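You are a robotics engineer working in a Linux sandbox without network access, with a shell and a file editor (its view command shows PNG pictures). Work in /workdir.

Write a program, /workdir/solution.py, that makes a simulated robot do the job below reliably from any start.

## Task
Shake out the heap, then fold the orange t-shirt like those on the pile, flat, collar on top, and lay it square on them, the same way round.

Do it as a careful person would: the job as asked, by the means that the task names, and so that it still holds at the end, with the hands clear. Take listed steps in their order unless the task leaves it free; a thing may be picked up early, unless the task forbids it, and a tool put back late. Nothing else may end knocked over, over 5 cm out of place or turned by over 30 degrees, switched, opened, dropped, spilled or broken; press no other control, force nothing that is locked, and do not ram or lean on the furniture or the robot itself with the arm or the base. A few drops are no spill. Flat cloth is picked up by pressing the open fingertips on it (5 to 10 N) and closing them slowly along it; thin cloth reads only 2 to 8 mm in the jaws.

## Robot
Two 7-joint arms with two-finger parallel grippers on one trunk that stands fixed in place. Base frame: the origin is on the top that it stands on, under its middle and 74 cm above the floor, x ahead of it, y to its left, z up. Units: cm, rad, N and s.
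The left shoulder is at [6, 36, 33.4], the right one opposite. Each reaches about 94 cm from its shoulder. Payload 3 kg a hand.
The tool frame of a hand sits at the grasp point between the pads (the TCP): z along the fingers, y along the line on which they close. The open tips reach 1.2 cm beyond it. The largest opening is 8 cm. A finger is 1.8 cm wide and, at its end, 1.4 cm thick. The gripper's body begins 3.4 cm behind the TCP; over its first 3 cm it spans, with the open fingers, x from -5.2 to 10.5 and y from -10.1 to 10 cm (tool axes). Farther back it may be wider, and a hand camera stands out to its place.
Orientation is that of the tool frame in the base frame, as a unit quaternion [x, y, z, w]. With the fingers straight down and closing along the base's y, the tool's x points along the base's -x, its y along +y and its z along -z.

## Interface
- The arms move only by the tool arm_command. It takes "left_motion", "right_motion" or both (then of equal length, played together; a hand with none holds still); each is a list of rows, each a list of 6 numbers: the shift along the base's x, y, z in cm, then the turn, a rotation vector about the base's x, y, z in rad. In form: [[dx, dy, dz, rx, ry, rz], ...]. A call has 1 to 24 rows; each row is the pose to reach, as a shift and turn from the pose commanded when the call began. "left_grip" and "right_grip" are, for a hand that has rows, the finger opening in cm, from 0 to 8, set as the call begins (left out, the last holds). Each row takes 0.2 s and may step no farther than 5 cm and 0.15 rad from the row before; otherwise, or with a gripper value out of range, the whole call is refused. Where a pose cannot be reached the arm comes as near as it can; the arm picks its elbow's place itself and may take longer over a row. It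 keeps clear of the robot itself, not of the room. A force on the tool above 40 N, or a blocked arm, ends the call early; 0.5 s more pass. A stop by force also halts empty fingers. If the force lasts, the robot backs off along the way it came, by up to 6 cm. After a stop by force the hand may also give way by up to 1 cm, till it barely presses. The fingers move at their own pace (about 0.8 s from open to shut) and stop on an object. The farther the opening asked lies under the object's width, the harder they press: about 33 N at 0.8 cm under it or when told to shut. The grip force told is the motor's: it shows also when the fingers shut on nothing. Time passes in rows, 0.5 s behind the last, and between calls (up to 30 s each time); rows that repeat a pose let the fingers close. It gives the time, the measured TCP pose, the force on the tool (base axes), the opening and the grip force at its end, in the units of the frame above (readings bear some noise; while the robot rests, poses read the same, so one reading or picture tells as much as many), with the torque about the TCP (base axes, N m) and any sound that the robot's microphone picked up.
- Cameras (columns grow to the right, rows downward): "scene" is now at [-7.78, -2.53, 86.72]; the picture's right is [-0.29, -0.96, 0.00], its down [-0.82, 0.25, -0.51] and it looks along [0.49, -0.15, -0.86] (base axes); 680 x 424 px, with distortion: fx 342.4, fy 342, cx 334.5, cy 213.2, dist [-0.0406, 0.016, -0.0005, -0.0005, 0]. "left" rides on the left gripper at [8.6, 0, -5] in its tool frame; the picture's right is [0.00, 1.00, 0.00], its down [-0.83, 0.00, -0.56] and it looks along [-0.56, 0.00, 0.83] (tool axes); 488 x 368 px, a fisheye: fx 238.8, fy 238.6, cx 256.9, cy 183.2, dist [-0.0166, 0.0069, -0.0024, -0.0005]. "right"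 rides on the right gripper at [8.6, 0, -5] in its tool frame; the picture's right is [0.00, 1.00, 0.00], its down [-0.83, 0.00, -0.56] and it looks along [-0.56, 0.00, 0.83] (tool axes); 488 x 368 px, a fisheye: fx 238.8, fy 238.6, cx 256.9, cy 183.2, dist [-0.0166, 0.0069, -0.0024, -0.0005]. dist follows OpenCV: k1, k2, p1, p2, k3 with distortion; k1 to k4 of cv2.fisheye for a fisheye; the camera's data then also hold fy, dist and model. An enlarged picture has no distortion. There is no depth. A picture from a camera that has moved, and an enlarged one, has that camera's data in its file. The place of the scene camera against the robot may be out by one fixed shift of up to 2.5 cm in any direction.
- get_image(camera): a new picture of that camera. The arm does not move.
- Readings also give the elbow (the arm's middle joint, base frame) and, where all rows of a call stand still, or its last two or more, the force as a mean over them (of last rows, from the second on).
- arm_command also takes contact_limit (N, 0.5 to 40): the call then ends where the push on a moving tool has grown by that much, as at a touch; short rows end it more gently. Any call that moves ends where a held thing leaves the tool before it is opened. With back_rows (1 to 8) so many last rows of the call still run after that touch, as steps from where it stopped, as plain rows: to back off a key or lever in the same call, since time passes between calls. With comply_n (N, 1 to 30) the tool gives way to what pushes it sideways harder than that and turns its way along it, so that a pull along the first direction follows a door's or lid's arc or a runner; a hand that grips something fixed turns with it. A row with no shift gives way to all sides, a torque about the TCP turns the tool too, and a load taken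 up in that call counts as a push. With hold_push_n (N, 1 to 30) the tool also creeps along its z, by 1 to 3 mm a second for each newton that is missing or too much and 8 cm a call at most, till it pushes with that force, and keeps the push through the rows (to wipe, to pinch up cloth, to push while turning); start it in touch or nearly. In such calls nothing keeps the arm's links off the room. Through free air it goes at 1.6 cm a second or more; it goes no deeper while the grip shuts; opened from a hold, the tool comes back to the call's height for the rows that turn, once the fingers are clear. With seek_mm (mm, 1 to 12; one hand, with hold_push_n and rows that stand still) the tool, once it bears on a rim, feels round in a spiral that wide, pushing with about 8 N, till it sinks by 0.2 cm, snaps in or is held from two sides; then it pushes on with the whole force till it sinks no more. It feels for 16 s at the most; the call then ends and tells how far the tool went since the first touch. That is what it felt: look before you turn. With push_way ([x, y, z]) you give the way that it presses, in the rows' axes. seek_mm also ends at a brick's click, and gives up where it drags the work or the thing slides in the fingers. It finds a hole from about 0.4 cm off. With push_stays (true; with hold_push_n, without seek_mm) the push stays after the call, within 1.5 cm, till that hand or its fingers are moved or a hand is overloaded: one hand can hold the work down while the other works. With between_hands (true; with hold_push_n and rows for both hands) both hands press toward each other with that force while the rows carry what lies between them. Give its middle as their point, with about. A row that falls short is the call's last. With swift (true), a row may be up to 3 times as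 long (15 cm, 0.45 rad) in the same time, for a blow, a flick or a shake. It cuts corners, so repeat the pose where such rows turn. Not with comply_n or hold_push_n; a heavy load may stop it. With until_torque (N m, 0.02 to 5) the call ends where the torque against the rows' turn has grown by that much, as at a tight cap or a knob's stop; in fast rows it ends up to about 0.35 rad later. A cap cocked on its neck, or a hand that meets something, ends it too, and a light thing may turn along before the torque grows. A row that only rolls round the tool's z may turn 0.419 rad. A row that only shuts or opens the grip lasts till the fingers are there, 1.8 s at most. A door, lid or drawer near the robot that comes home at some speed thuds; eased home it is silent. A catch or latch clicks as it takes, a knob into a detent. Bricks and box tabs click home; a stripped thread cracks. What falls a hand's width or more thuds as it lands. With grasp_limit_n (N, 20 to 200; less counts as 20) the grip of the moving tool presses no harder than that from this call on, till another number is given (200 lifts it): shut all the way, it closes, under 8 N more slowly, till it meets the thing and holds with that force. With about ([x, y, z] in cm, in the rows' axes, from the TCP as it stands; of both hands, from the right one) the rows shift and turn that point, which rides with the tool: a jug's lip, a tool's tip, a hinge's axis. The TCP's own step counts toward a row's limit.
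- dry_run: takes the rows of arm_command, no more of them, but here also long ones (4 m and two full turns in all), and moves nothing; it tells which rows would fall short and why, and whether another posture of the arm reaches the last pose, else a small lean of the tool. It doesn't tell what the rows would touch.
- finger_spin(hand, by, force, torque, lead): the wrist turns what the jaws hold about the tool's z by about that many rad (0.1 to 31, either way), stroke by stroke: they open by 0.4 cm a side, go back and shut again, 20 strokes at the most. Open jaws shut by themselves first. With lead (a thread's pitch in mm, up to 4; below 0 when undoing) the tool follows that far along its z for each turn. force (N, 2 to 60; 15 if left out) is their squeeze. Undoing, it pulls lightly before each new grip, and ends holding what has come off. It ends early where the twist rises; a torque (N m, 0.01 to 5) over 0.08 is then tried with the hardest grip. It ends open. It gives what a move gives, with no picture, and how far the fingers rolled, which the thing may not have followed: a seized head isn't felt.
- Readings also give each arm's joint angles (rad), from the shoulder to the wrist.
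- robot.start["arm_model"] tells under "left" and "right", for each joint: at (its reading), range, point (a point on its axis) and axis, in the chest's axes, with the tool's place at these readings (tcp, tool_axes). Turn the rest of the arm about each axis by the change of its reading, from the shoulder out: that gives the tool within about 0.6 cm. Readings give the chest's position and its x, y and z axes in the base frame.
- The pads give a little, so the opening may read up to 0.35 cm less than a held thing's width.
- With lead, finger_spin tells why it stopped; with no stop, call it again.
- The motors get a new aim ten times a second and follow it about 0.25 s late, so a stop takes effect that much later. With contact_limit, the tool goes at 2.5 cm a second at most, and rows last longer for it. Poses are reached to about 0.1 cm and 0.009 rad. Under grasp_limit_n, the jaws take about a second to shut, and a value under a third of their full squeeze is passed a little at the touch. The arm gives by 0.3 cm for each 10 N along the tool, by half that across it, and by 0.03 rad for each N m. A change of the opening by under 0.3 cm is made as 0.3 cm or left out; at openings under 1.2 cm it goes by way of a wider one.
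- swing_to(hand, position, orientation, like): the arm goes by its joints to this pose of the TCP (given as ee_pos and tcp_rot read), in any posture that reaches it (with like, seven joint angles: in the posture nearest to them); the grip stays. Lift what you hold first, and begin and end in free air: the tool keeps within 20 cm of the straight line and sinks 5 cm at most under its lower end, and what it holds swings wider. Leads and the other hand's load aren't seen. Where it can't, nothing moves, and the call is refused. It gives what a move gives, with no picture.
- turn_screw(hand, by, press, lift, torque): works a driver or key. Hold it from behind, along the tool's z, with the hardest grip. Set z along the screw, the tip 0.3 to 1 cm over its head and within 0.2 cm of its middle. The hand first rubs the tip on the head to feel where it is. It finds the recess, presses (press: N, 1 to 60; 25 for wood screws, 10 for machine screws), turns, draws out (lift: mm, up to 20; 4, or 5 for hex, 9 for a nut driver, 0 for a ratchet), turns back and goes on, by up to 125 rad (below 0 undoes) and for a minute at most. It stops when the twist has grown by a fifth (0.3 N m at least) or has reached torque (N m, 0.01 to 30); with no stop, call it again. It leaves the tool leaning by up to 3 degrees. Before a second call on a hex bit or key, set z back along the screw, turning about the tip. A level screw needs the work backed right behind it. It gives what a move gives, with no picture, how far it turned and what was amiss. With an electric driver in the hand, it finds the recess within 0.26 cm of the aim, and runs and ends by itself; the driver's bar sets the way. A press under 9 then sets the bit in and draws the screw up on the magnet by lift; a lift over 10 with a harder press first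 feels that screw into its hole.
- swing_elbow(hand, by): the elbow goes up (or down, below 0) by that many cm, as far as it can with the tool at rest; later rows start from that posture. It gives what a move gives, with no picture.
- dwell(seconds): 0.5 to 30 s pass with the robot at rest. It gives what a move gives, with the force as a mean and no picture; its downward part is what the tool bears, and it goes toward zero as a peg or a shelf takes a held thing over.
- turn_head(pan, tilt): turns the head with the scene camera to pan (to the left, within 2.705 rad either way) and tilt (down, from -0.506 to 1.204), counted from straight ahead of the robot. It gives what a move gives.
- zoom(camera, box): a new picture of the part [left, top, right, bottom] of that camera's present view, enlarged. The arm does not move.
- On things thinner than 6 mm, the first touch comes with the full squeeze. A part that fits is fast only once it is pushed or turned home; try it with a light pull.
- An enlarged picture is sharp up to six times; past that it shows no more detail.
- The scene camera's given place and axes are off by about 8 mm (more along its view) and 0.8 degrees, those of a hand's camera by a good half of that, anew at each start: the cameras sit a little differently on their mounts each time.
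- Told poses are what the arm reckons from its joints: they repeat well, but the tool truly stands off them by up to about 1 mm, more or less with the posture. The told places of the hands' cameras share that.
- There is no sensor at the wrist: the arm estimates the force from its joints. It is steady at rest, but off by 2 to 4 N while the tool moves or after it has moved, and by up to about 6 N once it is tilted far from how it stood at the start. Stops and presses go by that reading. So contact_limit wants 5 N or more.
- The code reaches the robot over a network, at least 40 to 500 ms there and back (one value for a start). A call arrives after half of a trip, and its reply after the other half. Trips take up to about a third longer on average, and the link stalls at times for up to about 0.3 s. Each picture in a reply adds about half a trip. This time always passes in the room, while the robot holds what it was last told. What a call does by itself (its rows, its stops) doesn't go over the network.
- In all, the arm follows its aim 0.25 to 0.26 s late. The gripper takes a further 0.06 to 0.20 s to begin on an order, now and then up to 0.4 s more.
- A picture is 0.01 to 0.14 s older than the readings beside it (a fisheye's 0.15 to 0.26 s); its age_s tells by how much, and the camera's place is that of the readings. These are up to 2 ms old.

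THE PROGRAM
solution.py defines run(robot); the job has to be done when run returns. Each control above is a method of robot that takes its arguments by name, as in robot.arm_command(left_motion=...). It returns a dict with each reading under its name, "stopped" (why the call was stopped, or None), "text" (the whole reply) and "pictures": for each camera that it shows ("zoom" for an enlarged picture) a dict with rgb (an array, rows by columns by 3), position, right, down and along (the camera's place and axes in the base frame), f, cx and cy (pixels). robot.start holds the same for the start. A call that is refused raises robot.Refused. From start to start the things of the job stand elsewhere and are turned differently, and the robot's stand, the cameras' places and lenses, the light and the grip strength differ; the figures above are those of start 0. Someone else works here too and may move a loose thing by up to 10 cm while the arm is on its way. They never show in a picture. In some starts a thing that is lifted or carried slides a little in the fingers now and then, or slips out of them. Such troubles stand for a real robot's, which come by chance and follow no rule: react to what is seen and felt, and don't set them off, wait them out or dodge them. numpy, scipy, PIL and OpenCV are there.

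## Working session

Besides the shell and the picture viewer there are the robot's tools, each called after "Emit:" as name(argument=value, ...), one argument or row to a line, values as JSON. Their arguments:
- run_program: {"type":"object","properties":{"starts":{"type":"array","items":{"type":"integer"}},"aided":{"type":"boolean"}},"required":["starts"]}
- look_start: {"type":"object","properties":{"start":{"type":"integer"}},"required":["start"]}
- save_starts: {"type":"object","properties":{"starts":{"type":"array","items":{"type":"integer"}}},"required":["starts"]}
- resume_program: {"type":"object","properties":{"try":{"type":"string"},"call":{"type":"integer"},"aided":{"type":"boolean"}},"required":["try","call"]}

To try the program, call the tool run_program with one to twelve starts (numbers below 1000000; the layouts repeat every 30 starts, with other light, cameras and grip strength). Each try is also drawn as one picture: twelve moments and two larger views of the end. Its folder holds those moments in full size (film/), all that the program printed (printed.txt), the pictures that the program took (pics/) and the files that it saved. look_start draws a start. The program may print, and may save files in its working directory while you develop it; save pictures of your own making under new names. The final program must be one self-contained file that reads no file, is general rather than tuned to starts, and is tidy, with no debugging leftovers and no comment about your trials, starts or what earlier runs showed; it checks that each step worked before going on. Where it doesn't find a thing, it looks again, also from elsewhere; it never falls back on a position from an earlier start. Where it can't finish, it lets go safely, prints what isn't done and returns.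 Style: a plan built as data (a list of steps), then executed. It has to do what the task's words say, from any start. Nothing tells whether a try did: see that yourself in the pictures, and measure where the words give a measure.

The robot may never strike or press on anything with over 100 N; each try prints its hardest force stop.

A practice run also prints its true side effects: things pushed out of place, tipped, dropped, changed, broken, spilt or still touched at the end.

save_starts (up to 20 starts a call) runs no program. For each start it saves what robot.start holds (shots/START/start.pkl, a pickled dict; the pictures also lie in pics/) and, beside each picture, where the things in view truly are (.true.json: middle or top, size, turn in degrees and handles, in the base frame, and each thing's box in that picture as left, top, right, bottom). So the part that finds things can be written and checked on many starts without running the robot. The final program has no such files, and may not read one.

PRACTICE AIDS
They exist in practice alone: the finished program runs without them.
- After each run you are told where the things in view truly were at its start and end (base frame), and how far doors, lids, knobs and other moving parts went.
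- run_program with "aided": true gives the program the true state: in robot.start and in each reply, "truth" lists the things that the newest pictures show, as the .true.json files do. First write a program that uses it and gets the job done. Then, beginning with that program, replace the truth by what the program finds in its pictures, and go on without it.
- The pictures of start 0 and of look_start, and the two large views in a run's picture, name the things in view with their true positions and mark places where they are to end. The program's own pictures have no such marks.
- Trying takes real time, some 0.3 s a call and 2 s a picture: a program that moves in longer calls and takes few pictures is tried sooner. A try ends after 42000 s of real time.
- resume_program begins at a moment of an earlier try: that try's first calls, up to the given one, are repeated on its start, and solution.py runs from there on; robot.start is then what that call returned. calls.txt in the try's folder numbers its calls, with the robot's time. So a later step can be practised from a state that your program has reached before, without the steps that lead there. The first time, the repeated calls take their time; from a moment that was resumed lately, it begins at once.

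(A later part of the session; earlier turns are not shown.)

```bash
cd /workdir; grep -v -E "show|aim" runs/012_start15/log.txt | cut -c1-260 | head -50
```

```text
  t=3.2 l [45.01, 10.05, 20.03] w8.02 F[-1.6, 1.0, 0.2] e12 q0.1 r [37.99, -37.99, 20.04] w8.02 F[-1.6, 0.8, -1.0] e-2 q-0.7 8s  
  t=5.9 l [44.98, 7.95, 1.81] w3.99 F[-2.2, 1.3, -0.4] e24 q0.0 r [38.0, -38.01, 1.75] w3.99 F[-0.9, 0.2, 0.7] e23 q-0.2 7s {'left_grip': 4.0, 'right_grip': 4.0} 
  t=7.2 l [45.01, 7.96, 1.23] w4.03 F[-2.7, 2.1, 6.3] e24 q0.0 r [38.0, -38.0, 1.37] w3.99 F[-1.7, 3.4, 2.7] e24 q-0.2 6s {'hold_push_n': 7} 
  t=8.4 l [45.0, 7.98, 1.23] w0.00 F[-0.9, 1.0, 5.4] e24 q0.0 r [38.01, -38.0, 1.37] w0.00 F[-1.4, 3.4, 2.5] e24 q-0.2 6s {'left_grip': 0.0, 'right_grip': 0.0, 'hold_push_n': 7} 
  t=11.6 l [44.94, 10.0, 24.75] w0.00 F[-2.6, -0.1, 1.2] e10 q0.1 r [37.93, -38.01, 24.97] w0.00 F[-1.1, 0.5, -0.6] e-1 q-2.1 11s  
CASE 3
  t=13.8 l [34.98, 2.05, 42.08] w8.00 F[-1.3, 0.7, 1.1] e2 q0.2 r [36.09, -30.03, 41.93] w8.00 F[-2.7, -0.2, 0.9] e-4 q-2.5 7s  
  t=17.2 l [36.0, 24.95, 40.0] w8.00 F[-2.8, -0.3, -0.8] e-5 q0.0 r [36.09, -30.05, 41.93] w8.00 F[-2.2, -0.4, 0.9] e-4 q-2.5 12s  
  t=19.5 l [49.99, 25.05, 40.07] w8.00 F[-3.5, -1.7, -1.0] e6 q-0.0 r [36.07, -30.02, 41.94] w8.00 F[-2.3, -0.5, 2.2] e-4 q-2.5 8s  
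pile [39.  37.1] 5.0 18.4 x 22.4 way -25 print 35.4 fill 1.00 jut 0.1
table 55.5 -42.6 left_end 14.0
STEP spread
  t=22.5 l [35.15, 1.94, 41.83] w8.00 F[-2.4, 0.0, -0.6] e2 q0.2 r [36.05, -30.01, 42.01] w8.00 F[-1.6, 0.5, 2.2] e-4 q-2.5 10s  
ROUND t=22 area 0.88 matched 106 spilt 0 angle -90 middle [32.5 -8. ] laid [32.5 -8. ]
folded? face_down True print 0.0 cover 1.00 off [4.7 4.6 4.5 4.4 4.3 4.3 4.2 4.1 4.  3.9 3.8] {'hem': 0.3, 'sleeve': 0.6, 'shoulder': 0.2}
options [(10.8, 'left', True), (8.6, 'left', False), (3.8, None, False), (3.3, None, False), (2.3, None, False), (1.7, None, False)]
  DRY 15 every row is in reach
  t=25.3 l [46.45, 11.1, 14.05] w4.00 F[-1.9, 0.7, -0.6] e11 q0.0 r [51.06, -21.27, 13.969999999999999] w4.00 F[0.2, 0.1, -0.4] e6 q-1.7 10s {'left_grip': 4.0, 'right_grip': 4.0} 
  t=27.3 l [46.42, 11.05, 1.7899999999999991] w4.00 F[-3.6, 0.3, 0.2] e18 q0.0 r [51.2, -21.21, 1.8399999999999999] w4.00 F[-0.6, 0.2, 0.9] e7 q-1.5 7s  
  t=28.5 l [46.4, 11.07, 1.8000000000000007] w4.00 F[-3.3, 0.4, 0.3] e18 q0.0 r [51.2, -21.2, 1.8399999999999999] w4.00 F[-0.6, 0.0, 1.0] e7 q-1.5 3s {'hold_push_n': 7} 
  t=29.7 l [46.4, 11.07, 1.8000000000000007] w0.40 F[-3.4, 0.6, 0.2] e18 q0.0 r [51.2, -21.2, 1.8399999999999999] w0.40 F[-1.7, 0.1, 2.0] e7 q-1.5 4s {'left_grip': 0.0, 'right_grip': 0.0, 'hold_push_n': 7} 
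PINCH {'left': ([46.5, 11.1], 2.1, -90, 0, 0.4), 'right': ([51.2, -21.3], 1.3, 41, 0, 0.4)}
  t=33.8 l [43.95, 3.28, 45.97] w0.40 F[-1.8, -0.6, -1.9] e8 q0.1 r [43.93, -29.37, 46.03] w0.40 F[-1.9, 0.2, 0.4] e6 q-2.4 11s  
  t=34.6 l [44.08, 4.27, 46.01] w0.40 F[-1.9, -1.2, -1.8] e8 q0.1 r [44.11, -30.25, 45.98] w0.40 F[-1.6, 0.4, 0.7] e6 q-2.4 4s {'contact_limit': 6} 
  t=35.5 l [44.01, 5.31, 46.08] w0.40 F[-1.4, -1.1, -1.9] e7 q0.1 r [43.99, -31.24, 45.92] w0.40 F[-2.5, 0.8, 0.8] e6 q-2.4 2s {'contact_limit': 6} 
  t=36.4 l [43.99, 6.22, 46.0] w0.40 F[-1.9, -1.8, -1.3] e7 q0.1 r [44.07, -32.19, 45.98] w0.40 F[0.2, 1.3, 1.2] e6 q-2.4 2s {'contact_limit': 6} 
TAUT 36.9
HANG depth 44.8 offset -2.1 left True
  t=42.8 l [25.92, 12.02, 4.6899999999999995] w0.40 F[-2.4, 0.1, 0.4] e4 q0.2 r [24.35, -24.0, 9.969999999999999] w0.40 F[-2.8, 0.4, -0.3] e-16 q-1.9 19s  stopped in row 22 (right hand): the arm was blocked (upper arm on something outside); the commanded pose 
  OFF {'left': [21.0, 13.0, 4.0, -98.0, -2.0, 3.0], 'right': [20.0, -23.0, 13.0, 82.0, -23.0, -22.0]} t: 42.8 | left_ee_pos: [25.92, 12.02, 13.69] | left_tcp_rot: [0.754, 0.657, 0.004, -0.019] | left_ft_force: [-2.4, 0.1, 0.4] | left_ft_torque: [-0.27, -0.12, 
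TROUBLE stopped in row 22 (right hand): the arm was blocked (upper arm on something outside); the commanded pose is now the measured one
  t=46.2 l [25.85, 11.93, 48.05] w0.40 F[-3.0, 1.1, -1.4] e-5 q0.1 r [24.36, -23.98, 43.96] w5.00 F[-0.3, -1.4, 0.9] e-10 q-2.5 8s {'right_grip': 5.0} 
  t=49.1 l [40.87, -21.49, 47.87] w0.40 F[-1.3, -0.7, -0.3] e20 q0.2 r [42.0, -55.06, 30.009999999999998] w5.00 F[-0.3, 0.7, 1.2] e7 q-2.5 7s  
  OFF {'left': [38.0, -2.0, 6.0, -90.0, 0.0, 0.0], 'right': [42.0, -55.0, 30.0, 90.0, 0.0, 0.0]} t: 49.1 | left_ee_pos: [40.87, -21.49, 56.87] | left_tcp_rot: [0.711, 0.702, -0.01, 0.029] | left_ft_force: [-1.3, -0.7, -0.3] | left_ft_torque: [-0.02, -0.11, 0.0
  t=52.3 l [37.97, -2.0, 6.01] w0.40 F[-0.4, -0.3, 0.2] e15 q0.2 r [41.98, -54.93, 30.020000000000003] w5.00 F[-2.3, 1.0, 0.8] e7 q-2.5 7s  
  t=53.5 l [37.98, -1.99, 6.01] w5.00 F[-0.5, -0.3, -0.3] e15 q0.2 r [41.98, -54.93, 30.020000000000003] w5.00 F[-2.2, 1.0, 0.9] e7 q-2.5 3s {'left_grip': 5.0, 'right_grip': 5.0} 
  t=54.8 l [37.95, -2.02, 16.02] w5.00 F[-0.5, 0.2, -1.2] e10 q0.2 r [41.98, -54.92, 30.009999999999998] w5.00 F[-2.6, 0.1, -1.2] e7 q-2.5 3s  
  t=56.8 l [34.97, 2.07, 42.0] w5.00 F[-2.0, 1.4, 0.1] e3 q0.1 r [35.97, -30.05, 42.0] w5.00 F[-2.5, 0.0, 1.7] e-5 q-2.6 6s  
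ROUND t=57 area 0.88 matched 105 spilt 0 angle 271 middle [32.5 -8.1] laid None
options [(10.9, 'left', True), (8.6, 'left', False), (3.8, None, False), (3.6, None, False), (3.6, None, False), (3.3, None, False)]
  DRY 15 every row is in reach
  t=59.6 l [46.3, 11.21, 13.96] w4.00 F[-2.9, -0.6, -1.0] e11 q-0.0 r [51.38, -21.31, 13.96] w4.00 F[-0.9, 0.5, 2.1] e6 q-1.7 11s {'left_grip': 4.0, 'right_grip': 4.0} 
  t=61.6 l [46.2, 11.27, 1.8399999999999999] w4.00 F[-3.0, -0.8, -0.9] e18 q-0.0 r [51.48, -21.24, 1.8599999999999994] w4.00 F[-0.1, 1.9, 0.3] e8 q-1.4 8s  
  t=62.8 l [46.19, 11.28, 1.8499999999999996] w4.00 F[-3.0, -0.9, -1.2] e18 q-0.0 r [51.48, -21.25, 1.8699999999999992] w4.00 F[-0.1, 2.0, 0.5] e8 q-1.4 4s {'hold_push_n': 7} 
  t=64.4 l [46.19, 11.28, 1.8499999999999996] w0.40 F[-3.2, -0.8, -1.0] e18 q-0.0 r [51.48, -21.25, 1.8800000000000008] w0.40 F[-0.1, 2.0, 0.4] e8 q-1.4 4s {'left_grip': 0.0, 'right_grip': 0.0, 'hold_push_n': 7} 
PINCH {'left': ([46.2, 11.3], 2.1, -89, 0, 0.4), 'right': ([51.4, -21.3], 1.3, 42, 0, 0.4)}
  t=68.5 l [44.01, 3.46, 45.97] w0.40 F[0.0, -0.1, -2.4] e8 q0.1 r [43.95, -29.48, 45.95] w0.40 F[-1.9, 0.2, -0.2] e4 q-2.4 10s  
  t=69.3 l [44.05, 4.42, 46.0] w0.40 F[-0.9, -0.6, -1.0] e8 q0.0 r [44.03, -30.44, 46.06] w0.40 F[0.2, 0.7, 1.7] e5 q-2.4 3s {'contact_limit': 6} 
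  t=70.1 l [44.02, 5.36, 46.06] w0.40 F[-1.6, -0.1, -0.4] e7 q0.0 r [43.98, -31.46, 45.92] w0.40 F[-0.2, 0.7, 0.8] e5 q-2.4 2s {'contact_limit': 6} 
  t=71.0 l [44.03, 6.4, 45.95] w0.40 F[-2.5, -0.2, -1.3] e7 q0.0 r [44.0, -32.33, 46.0] w0.40 F[1.0, -0.4, -0.3] e5 q-2.4 3s {'contact_limit': 6} 
```

```bash
cd /workdir; f(){ sed -n "/STEP $2/,\$p" runs/012_start$1/log.txt | grep -v -E "show|aim|hold_push" | sed -E -e 's/ F\[[^]]*\]//g' -e 's/([0-9]\.[0-9])[0-9]+/\1/g' -e 's/ t: [0-9].*//' | cut -c1-190 | head -$3; }; f 1 fold_far 14; echo; f 0 fold_far 18; echo; f 6 fold_in 10; echo; f 9 fold_far 14; echo; f 3 fold_in 10; ls runs/012_start1 runs/012_start1/film; head -5 runs/012_start1/calls.txt
```

```text
STEP fold_far_side
  t=51.9 l [48.9, 3.6, 14.0] w4.0 e16 q0.3 r [51.6, -29.3, 13.9] w4.0 e11 q-0.1 10s {'left_grip': 4.0, 'right_grip': 4.0} 
  t=54.1 l [48.8, 3.5, 1.7] w4.0 e23 q0.3 r [51.5, -29.3, 1.7] w4.0 e20 q-0.1 8s  
PINCH {'left': ([48.9, 3.6], 1.3, -28, 0, 0.4), 'right': ([51.6, -29.4], 2.1, 103, 0, 0.4)}
FAR {'left': (array([17.5, 34.3 ]), array([17.5, 34.3 ]), 3.8), 'right': (array([12.2,  1.3]), array([12.2,  1.3]), 3.0)} {'left': np.float64(8.8), 'right': np.float64(7.6)}
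  t=61.9 l [32.8, -0.3, 3.8] w0.4 e14 q0.4 r [43.1, -31.9, 3.0] w0.4 e13 q1.4 14s  
  t=63.2 l [32.8, -0.3, 3.7] w4.0 e14 q0.4 r [43.1, -31.9, 3.0] w4.0 e13 q1.4 4s {'left_grip': 4.0, 'right_grip': 4.0} 
  t=65.7 l [32.1, 2.5, 13.1] w4.0 e4 q0.4 r [39.7, -32.7, 11.6] w4.0 e13 q1.0 7s  
  OFF {'left': [35.0, 2.0, 42.0, -90.0, 0.0, 0.0], 'right': [36.0, -30.0, 42.0, 90.0, 0.0, 0.0]}
  t=66.6 l [32.5, 2.5, 16.3] w4.0 e3 q0.4 r [39.7, -32.6, 11.7] w4.0 e13 q1.0 3s  
  OFF {'left': [35.0, 2.0, 42.0, -90.0, 0.0, 0.0], 'right': [36.0, -30.0, 42.0, 90.0, 0.0, 0.0]}
  t=67.4 l [32.8, 2.4, 19.5] w4.0 e2 q0.3 r [39.7, -32.6, 11.7] w4.0 e12 q1.0 2s  
  OFF {'left': [35.0, 2.0, 42.0, -90.0, 0.0, 0.0], 'right': [36.0, -30.0, 42.0, 90.0, 0.0, 0.0]}
  t=68.5 l [32.7, 2.4, 24.9] w4.0 e1 q0.3 r [39.7, -32.6, 11.7] w4.0 e12 q1.0 3s  

STEP fold_far_side
  t=49.0 l [46.5, 12.2, 13.9] w4.0 e10 q0.5 r [51.1, -20.5, 14.0] w4.0 e12 q0.2 10s {'left_grip': 4.0, 'right_grip': 4.0} 
  t=50.7 l [46.3, 12.2, 1.8] w4.0 e20 q0.4 r [51.1, -20.5, 1.7] w4.0 e20 q0.2 7s  
PINCH {'left': ([46.5, 12.3], 2.1, -90, 0, 0.4), 'right': ([51.2, -20.5], 1.3, 41, 0, 0.4)}
FAR {'left': (array([12.4,  1.2       ]), array([12.4,  1.2       ]), 3.0), 'right': (array([17.7, 34.2]), array([17.7, 34.2]), 3.8)} {'left': np.float64(7.9), 'right': np.float64(9.1)}
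  t=57.5 l [41.8, 12.7, 2.9] w0.4 e16 q0.2 r [39.0, -20.2, 3.6] w0.4 e10 q0.3 9s  
  t=58.8 l [41.8, 12.7, 2.9] w4.0 e16 q0.2 r [39.0, -20.2, 3.6] w4.0 e10 q0.3 4s {'left_grip': 4.0, 'right_grip': 4.0} 
  t=62.3 l [35.0, 2.0, 41.9] w4.0 e4 q0.1 r [35.9, -30.0, 41.9] w4.0 e-9 q-0.1 9s  
MEASURE strip [39.5 -7. ] -90 18.5 x 42.4 fill 0.9 jut -0.2
STEP fold_in_half
  t=68.1 l [46.1, 12.9, 14.2] w4.0 e19 q-1.5 r [32.7, 12.9, 14.2] w4.0 e17 q1.1 18s {'right_grip': 4.0, 'left_grip': 4.0} 
  t=69.9 l [46.2, 12.7, 2.2] w4.0 e26 q-2.0 r [32.8, 12.6, 2.1] w4.0 e24 q0.8 8s  
PINCH {'right': ([32.8, 12.7], 1.3, 0, 12, 0.4), 'left': ([46.2, 12.7], 1.3, -180, 12, 0.4)}
  t=75.8 l [46.5, -5.8, 15.7] w0.4 e36 q-1.6 r [32.5, -6.8, 15.5] w0.4 e-5 q0.7 12s  
  OFF {'left': [47.0, -23.0, 5.0, -180.0, -26.0, 12.0], 'right': [33.0, -23.0, 5.0, 0.0, -6.0, 12.0]}
  t=76.6 l [46.5, -5.8, 15.7] w0.4 e36 q-1.6 r [32.5, -9.2, 15.0] w0.4 e-6 q0.6 3s  
  OFF {'left': [47.0, -23.0, 5.0, -180.0, -26.0, 12.0], 'right': [33.0, -23.0, 5.0, 0.0, -6.0, 12.0]}
  t=77.3 l [46.5, -5.8, 15.7] w0.4 e36 q-1.6 r [32.5, -10.8, 14.3] w0.4 e-6 q0.6 2s  

STEP fold_in_half
  t=83.6 l [47.6, -23.8, 14.1] w4.0 e30 q0.8 r [34.8, -26.9, 14.2] w4.0 e-4 q-0.1 21s {'right_grip': 4.0, 'left_grip': 4.0} 
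  t=87.8 l [47.7, -23.7, 2.2] w4.0 e31 q0.8 r [34.6, -26.7, 2.1] w4.0 e-4 q1.5 13s  
PINCH {'right': ([34.7, -26.7], 1.3, 13, 12, 0.4), 'left': ([47.7, -23.7], 1.3, -167, 12, 0.4)}
  t=94.9 l [45.9, -14.6, 14.3] w0.4 e29 q1.0 r [32.3, -18.0, 14.1] w0.4 e-16 q1.0 9s  stopped in row 8 (right hand): the arm was blocked (upper arm on something outside); the commanded pose 
  OFF {'left': [40.0, 11.0, 5.0, -167.0, -5.0, -22.0], 'right': [26.0, 8.0, 5.0, 13.0, 14.0, -17.0]}
END stopped in row 8 (right hand): the arm was blocked (upper arm on something outside); the commanded pose is now the measured one

STEP fold_far_side
  t=63.1 l [48.8, 10.6, 13.9] w4.0 e13 q0.2 r [51.5, -22.3, 14.0] w4.0 e12 q-0.7 14s {'left_grip': 4.0, 'right_grip': 4.0} 
  t=65.7 l [48.9, 10.5, 1.8] w4.0 e21 q0.2 r [51.6, -22.4, 1.7] w4.0 e18 q-0.6 10s  
PINCH {'left': ([48.9, 10.6], 1.3, -28, 0, 0.4), 'right': ([51.6, -22.4], 2.1, 103, 0, 0.4)}
FAR {'left': (array([17.5, 34.3]), array([17.5, 34.3]), 3.8), 'right': (array([12.2,  1.3]), array([12.2,  1.3]), 3.0)} {'left': np.float64(8.9), 'right': np.float64(7.7)}
  t=72.9 l [32.7, 6.6, 3.8] w0.4 e11 q0.4 r [43.1, -24.8, 3.0] w0.4 e6 q-1.4 14s  
  t=74.3 l [32.8, 6.6, 3.7] w4.0 e11 q0.4 r [43.2, -24.8, 3.0] w4.0 e6 q-1.4 4s {'left_grip': 4.0, 'right_grip': 4.0} 
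  t=78.3 l [35.0, 2.0, 42.0] w4.0 e3 q0.1 r [36.0, -30.0, 41.9] w4.0 e-6 q-2.6 11s  
SWING right
MEASURE strip [36.8 -6.1] 103 18.2 x 42.1 fill 1.0 jut 0.0
STEP fold_in_half
  t=91.6 l [61.2, -21.0, 26.7] w4.0 e30 q0.8 r [34.8, -28.3, 26.5] w4.0 e-17 q0.1 39s {'right_grip': 4.0, 'left_grip': 4.0} stopped in row 12 (right hand): the arm was blocked; the commanded
  OFF {'left': [48.0, -24.0, 14.0, -167.0, -12.0, -3.0], 'right': [35.0, -27.0, 14.0, 13.0, -2.0, -2.0]}
END stopped in row 12 (right hand): the arm was blocked; the commanded pose is now the measured one

STEP fold_in_half
  t=76.0 l [46.2, 3.4, 14.2] w4.0 e19 q1.0 r [32.8, 3.4, 14.2] w4.0 e-2 q1.3 23s {'right_grip': 4.0, 'left_grip': 4.0} 
  t=78.6 l [46.1, 3.1, 2.1] w4.0 e27 q0.8 r [32.7, 3.1, 2.1] w4.0 e2 q2.1 9s  
PINCH {'right': ([32.8, 3.2], 1.3, 0, 12, 0.4), 'left': ([46.2, 3.2], 1.3, -180, 12, 0.4)}
  t=85.6 l [46.4, -23.8, 14.1] w0.4 e27 q0.7 r [32.4, -25.8, 12.4] w0.4 e-6 q0.4 11s  
  OFF {'left': [46.0, -33.0, 5.0, -180.0, 4.0, -4.0], 'right': [32.0, -33.0, 5.0, 0.0, 24.0, -4.0]}
  t=86.8 l [46.3, -23.8, 13.9] w0.4 e27 q0.7 r [32.5, -27.3, 10.9] w0.4 e-5 q0.3 3s  
  OFF {'left': [46.0, -33.0, 5.0, -180.0, 4.0, -4.0], 'right': [32.0, -33.0, 5.0, 0.0, 24.0, -4.0]}
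  t=87.9 l [46.3, -23.9, 13.7] w0.4 e27 q0.7 r [32.5, -28.5, 9.8] w0.4 e-5 q0.3 3s  
  OFF {'left': [46.0, -33.0, 5.0, -180.0, 4.0, -4.0], 'right': [32.0, -33.0, 5.0, 0.0, 24.0, -4.0]}
runs/012_start1:
calls.txt
d01_pile.png
d02_survey.png
d03_pair.png
d04_close.png
d05_close.png
d06_face.png
d07_survey.png
d08_close.png
d09_close.png
d10_strip.png
film
film.png
log.txt
pics
printed.txt
solution.py

runs/012_start1/film:
00_0s.png
01_6s.png
02_13s.png
03_19s.png
04_25s.png
05_32s.png
06_49s.png
07_54s.png
08_62s.png
09_67s.png
10_79s.png
11_81s.png
1 3.3 s arm_command
2 5.0 s arm_command
3 6.3 s arm_command
4 7.5 s arm_command
5 9.4 s arm_command
```

```bash
cd /workdir/w; wc -l *.py; cat dbg.py; cat fake.py
```

```text
   452 base.py
   421 base_b2.py
    35 dbg.py
   104 e1.py
   101 fake.py
    30 geo.py
   684 job.py
   571 job_b2.py
    53 kin.py
    30 lib0.py
    28 libv.py
    28 mock0.py
    38 mock1.py
    12 mont.py
    30 p1.py
    33 p2.py
    15 rows.py
    14 sel.py
    14 sheet.py
     8 t1.py
    16 t10.py
    11 t11.py
    26 t12.py
     7 t2.py
    12 t3.py
    12 t4.py
    22 t5.py
     3 t6.py
    10 t7.py
    24 t8.py
    13 t9.py
  2857 total
import time, traceback
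TRUTH = {}
_LOG = []
_T = [time.time(), time.time()]
def wall(): return time.time() - _T[0]
def log(*a):
    _LOG.append(" ".join(str(x) for x in a))
    with open("log.txt", "w") as f:
        f.write("\n".join(_LOG) + "\n")
def log_call(s, args):
    log("  t=%.1f" % s["t"], *["%s %s w%.2f F%s e%.0f q%.1f" % (h[0], s[h + "_ee_pos"], s[h + "_width"], s[h + "_ft_force"], s[h + "_elbow"][0], s[h + "_joint angles"][2]) for h in HANDS],
        "%.0fs" % (time.time() - _T[1]), {k: v for k, v in args.items() if "motion" not in k} or "", s["stopped"] or "")
    _T[1] = time.time()
def note_truth(r):
    for t in r.get("truth") or []:
        if t["name"] == "orange t-shirt":
            if t["own_corners"] != TRUTH.get("own_corners"):
                log("    T", t["own_corners"], t["neck"], t["lies_open"], t["top_z"])
            TRUTH.update(t)
_N = [0]
def show(name, rgb, mask=None, pts=(), lines=()):
    im = cv2.resize(np.ascontiguousarray(rgb[:, :, ::-1]), None, fx=2, fy=2, interpolation=cv2.INTER_CUBIC)
    P = lambda p: np.int32(np.rint(to_pixels(np.array(p)[..., :2]) * 2 + 0.5))
    if mask is not None:
        cv2.drawContours(im, [c * 2 for c in borders(mask)], -1, (0, 255, 0), 1)
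    for l in lines:
        cv2.polylines(im, [P(l)], True, (255, 255, 0), 1)
    for p in pts:
        cv2.circle(im, tuple(int(v) for v in P(p)), 4, (255, 0, 255), -1)
    if TRUTH and im.shape[0] == 576:
        for n, p in zip("HHSSN", TRUTH["own_corners"] + [TRUTH["neck"]]):
            if p[2] < 9: cv2.putText(im, n, tuple(int(v) for v in P(p) + (-4, 4)), 0, 0.45, (255, 0, 0), 2)
    _N[0] += 1
    log("  show", _N[0], name)
    cv2.imwrite("d%02d_%s.png" % (_N[0], name), im)
SHORT = True
# test harness: scripted cloth drawn into the hand cameras' pictures; the arms move 9 cm higher than told
import inspect
class Fake:
    def __init__(s, robot, up=9.0, case=None):
        s.r, s.up, s.Refused = robot, up, robot.Refused
        s.w = {h: 8.0 for h in HANDS}
        s.start = s.fix(robot.start)
        s.case = int(abs(robot.start["left_ee_pos"][0]) * 100) % 12 if case is None else case
        log("CASE", s.case)
        s.polys = [np.array([(31, -26), (35, -5), (48, -13), (48, -26)], float)]
        s.sides = 0
    def fix(s, st):
        st = dict(st)
        for h in HANDS:
            p = list(st[h + "_ee_pos"]); p[2] -= s.up; st[h + "_ee_pos"] = p; st[h + "_width"] = s.w[h]
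        return st
    def turn_head(s, **k): return s.r.turn_head(**k)
    def zoom(s, **k): return s.r.zoom(**k)
    def swing_to(s, **k):
        k["position"][2] += s.up
        return s.fix(s.r.swing_to(**k))
    def dry_run(s, **k):
        for m in k.values():
            for r in m: r[2] -= s.up
        return s.r.dry_run(**k)
    def arm_command(s, **k):
        k.pop("hold_push_n", None)
        for h in HANDS:
            if h + "_grip" in k: s.w[h] = max(0.4, k[h + "_grip"])
        if k.pop("contact_limit", None):
            j = s.job; span = norm(j.rig.tcp("left") - j.rig.tcp("right")); want = 49 if len(s.polys[0]) < 8 else 35.5
            n = int(np.clip((want - span) / 2, 1, 12))
            for h in HANDS: k[h + "_motion"] = k[h + "_motion"][:n]
        up0 = s.up
        return s.fix(s.r.arm_command(**k))
    def get_image(s, camera):
        r = s.r.get_image(camera=camera)
        if camera == "scene": return r
        cam = dict(r["pictures"][camera]); cam["position"] = np.array(cam["position"]) - (0, 0, s.up)
        names = [f.function for f in inspect.stack()]
        j = s.job
        if "pinch" not in names and "find_pile" not in names and camera in ("left", "right"):
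            if "shake_out" in names and j.holding:
                h = sorted(j.holding)[0]; p = j.rig.tcp(h)[:2]; g = -1 if h == "left" else 1
                s.polys = [p + np.array([(-6, 5 * g), (-7, 28 * g), (1, 36 * g), (7, 29 * g), (6, 5 * g)])]
            elif "lay_flat" in names:
                L, R = j.held_line; c = s.case % 6
                a, b = [(HEM * (-1, 1), SLEEVE), (SLEEVE * (-1, 1), HEM), (SLEEVE, SLEEVE * (-1, 1)), (HEM * (-1, 1), HEM), (HEM * (-1, 1), SLEEVE), (SLEEVE * (-1, 1), HEM)][c]
                ang = heading(R - L) - heading(b - a) + 90
                sh = Shape((0, 0), ang); sh.middle = (L + R) / 2 - sh.place((a + b) / 2)
                P = sh.place(PATTERN); n = unit([-(R - L)[1], (R - L)[0]]); d = (P - L) @ n
                dense = np.vstack([np.linspace(P[i - 1], P[i], 20) for i in range(len(P))]); d = (dense - L) @ n
                s.polys = [dense - np.minimum(d + 2, 0)[:, None] * n]
            elif "lay_by_side" in names:
                P = PATTERN.copy(); P[:, 0] = np.minimum(P[:, 0] * j.near, 8.8) * j.near
                s.polys = [j.laid.place(P)]; s.sh = j.laid
                s.sides += 1
            elif "fold_far_side" in names:
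                s.sh = j.shape
                s.polys = [s.sh.place([(-9, 0), (9, 0), (9, 42), (-9, 42)])]
            elif "fold_in_half" in names:
                s.polys = [s.sh.place([(-9, 20), (9, 20), (9, 42), (-9, 42)])]
        im = np.full(MAP_SHAPE + (3,), (190, 170, 140), np.uint8)
        im[(GRID[..., 0] < 55.3) & (GRID[..., 1] > -42.6)] = (120, 130, 135)
        pile = Shape([(29, 26), (39, 37), (29, 37), (39, 26), (29.5, 36), (29, 31)][s.case // 2], [-22, -25, -24, 24, 15, 24][s.case // 2])
        im[paint(pile.place([(-9, 10), (9, 10), (9, 32), (-9, 32)]))] = (210, 100, 40)
        im[paint(pile.place([(-5, 24), (5, 24), (5, 27), (-5, 27)]))] = (230, 220, 210)
        for P in s.polys: im[paint(P)] = (210, 100, 40)
        U, V = np.meshgrid(np.arange(488), np.arange(368)); a = (U - cam["cx"]) / cam["f"]; b = (V - cam["cy"]) / cam["fy"]
        td = np.hypot(a, b) + 1e-9; t = td * (1 + 0.012 * td ** 2)
        D = (np.sin(t) * a / td)[..., None] * cam["right"] + (np.sin(t) * b / td)[..., None] * cam["down"] + np.cos(t)[..., None] * cam["along"]
        z = 5.0 if "find_pile" in names else 0.4
        k = (z - cam["position"][2]) / np.minimum(D[..., 2], -0.05)
        px = to_pixels(cam["position"][:2] + k[..., None] * D[..., :2]).astype(np.float32)
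        cam["rgb"] = cv2.remap(im, px[..., 0], px[..., 1], cv2.INTER_LINEAR, borderValue=(100, 100, 100))
        return {"pictures": {camera: cam}}
_run, _Job = run, Job
def run(robot, up=9.0, case=None):
    global Job
    if up:
        r = Rig(robot)
        r.move({"left": pose((45, 10), 20, -90), "right": pose((38, -38), 20, 90)})
        r.move({"left": pose((45, 8), 3, -90), "right": pose((38, -38), 3, 90)}, {"left": pose((45, 8), 1.8, -90), "right": pose((38, -38), 1.8, 90)}, grip={"left": 4, "right": 4})
        r.still(HANDS, 3, hold_push_n=7); r.still(HANDS, 1, grip=0, hold_push_n=7)
        r.move({"left": pose((45, 10), 25, -90), "right": pose((38, -38), 25, 90)})
        class S: pass
        w = S(); w.start = r.state; w.Refused = robot.Refused
        for n in ("turn_head", "zoom", "swing_to", "arm_command", "get_image", "dry_run"): setattr(w, n, getattr(robot, n))
        case = int(abs(robot.start["left_ee_pos"][0]) * 100) % 12
        robot = w
    f = Fake(robot, up, case)
    class Job(_Job):
        def __init__(s, robot):
            _Job.__init__(s, robot); f.job = s
        def shake_out(s):
            if not SHORT: return _Job.shake_out(s)
            s.laid, s.near = (Shape((32.5, -8), -90.), 1) if f.case % 2 else (Shape((33.5, -8), 103.), -1)
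            P = PATTERN.copy(); P[:, 0] = np.minimum(P[:, 0] * s.near, 12.8) * s.near
            f.polys = [s.laid.place(P)]
    _run(f)
```

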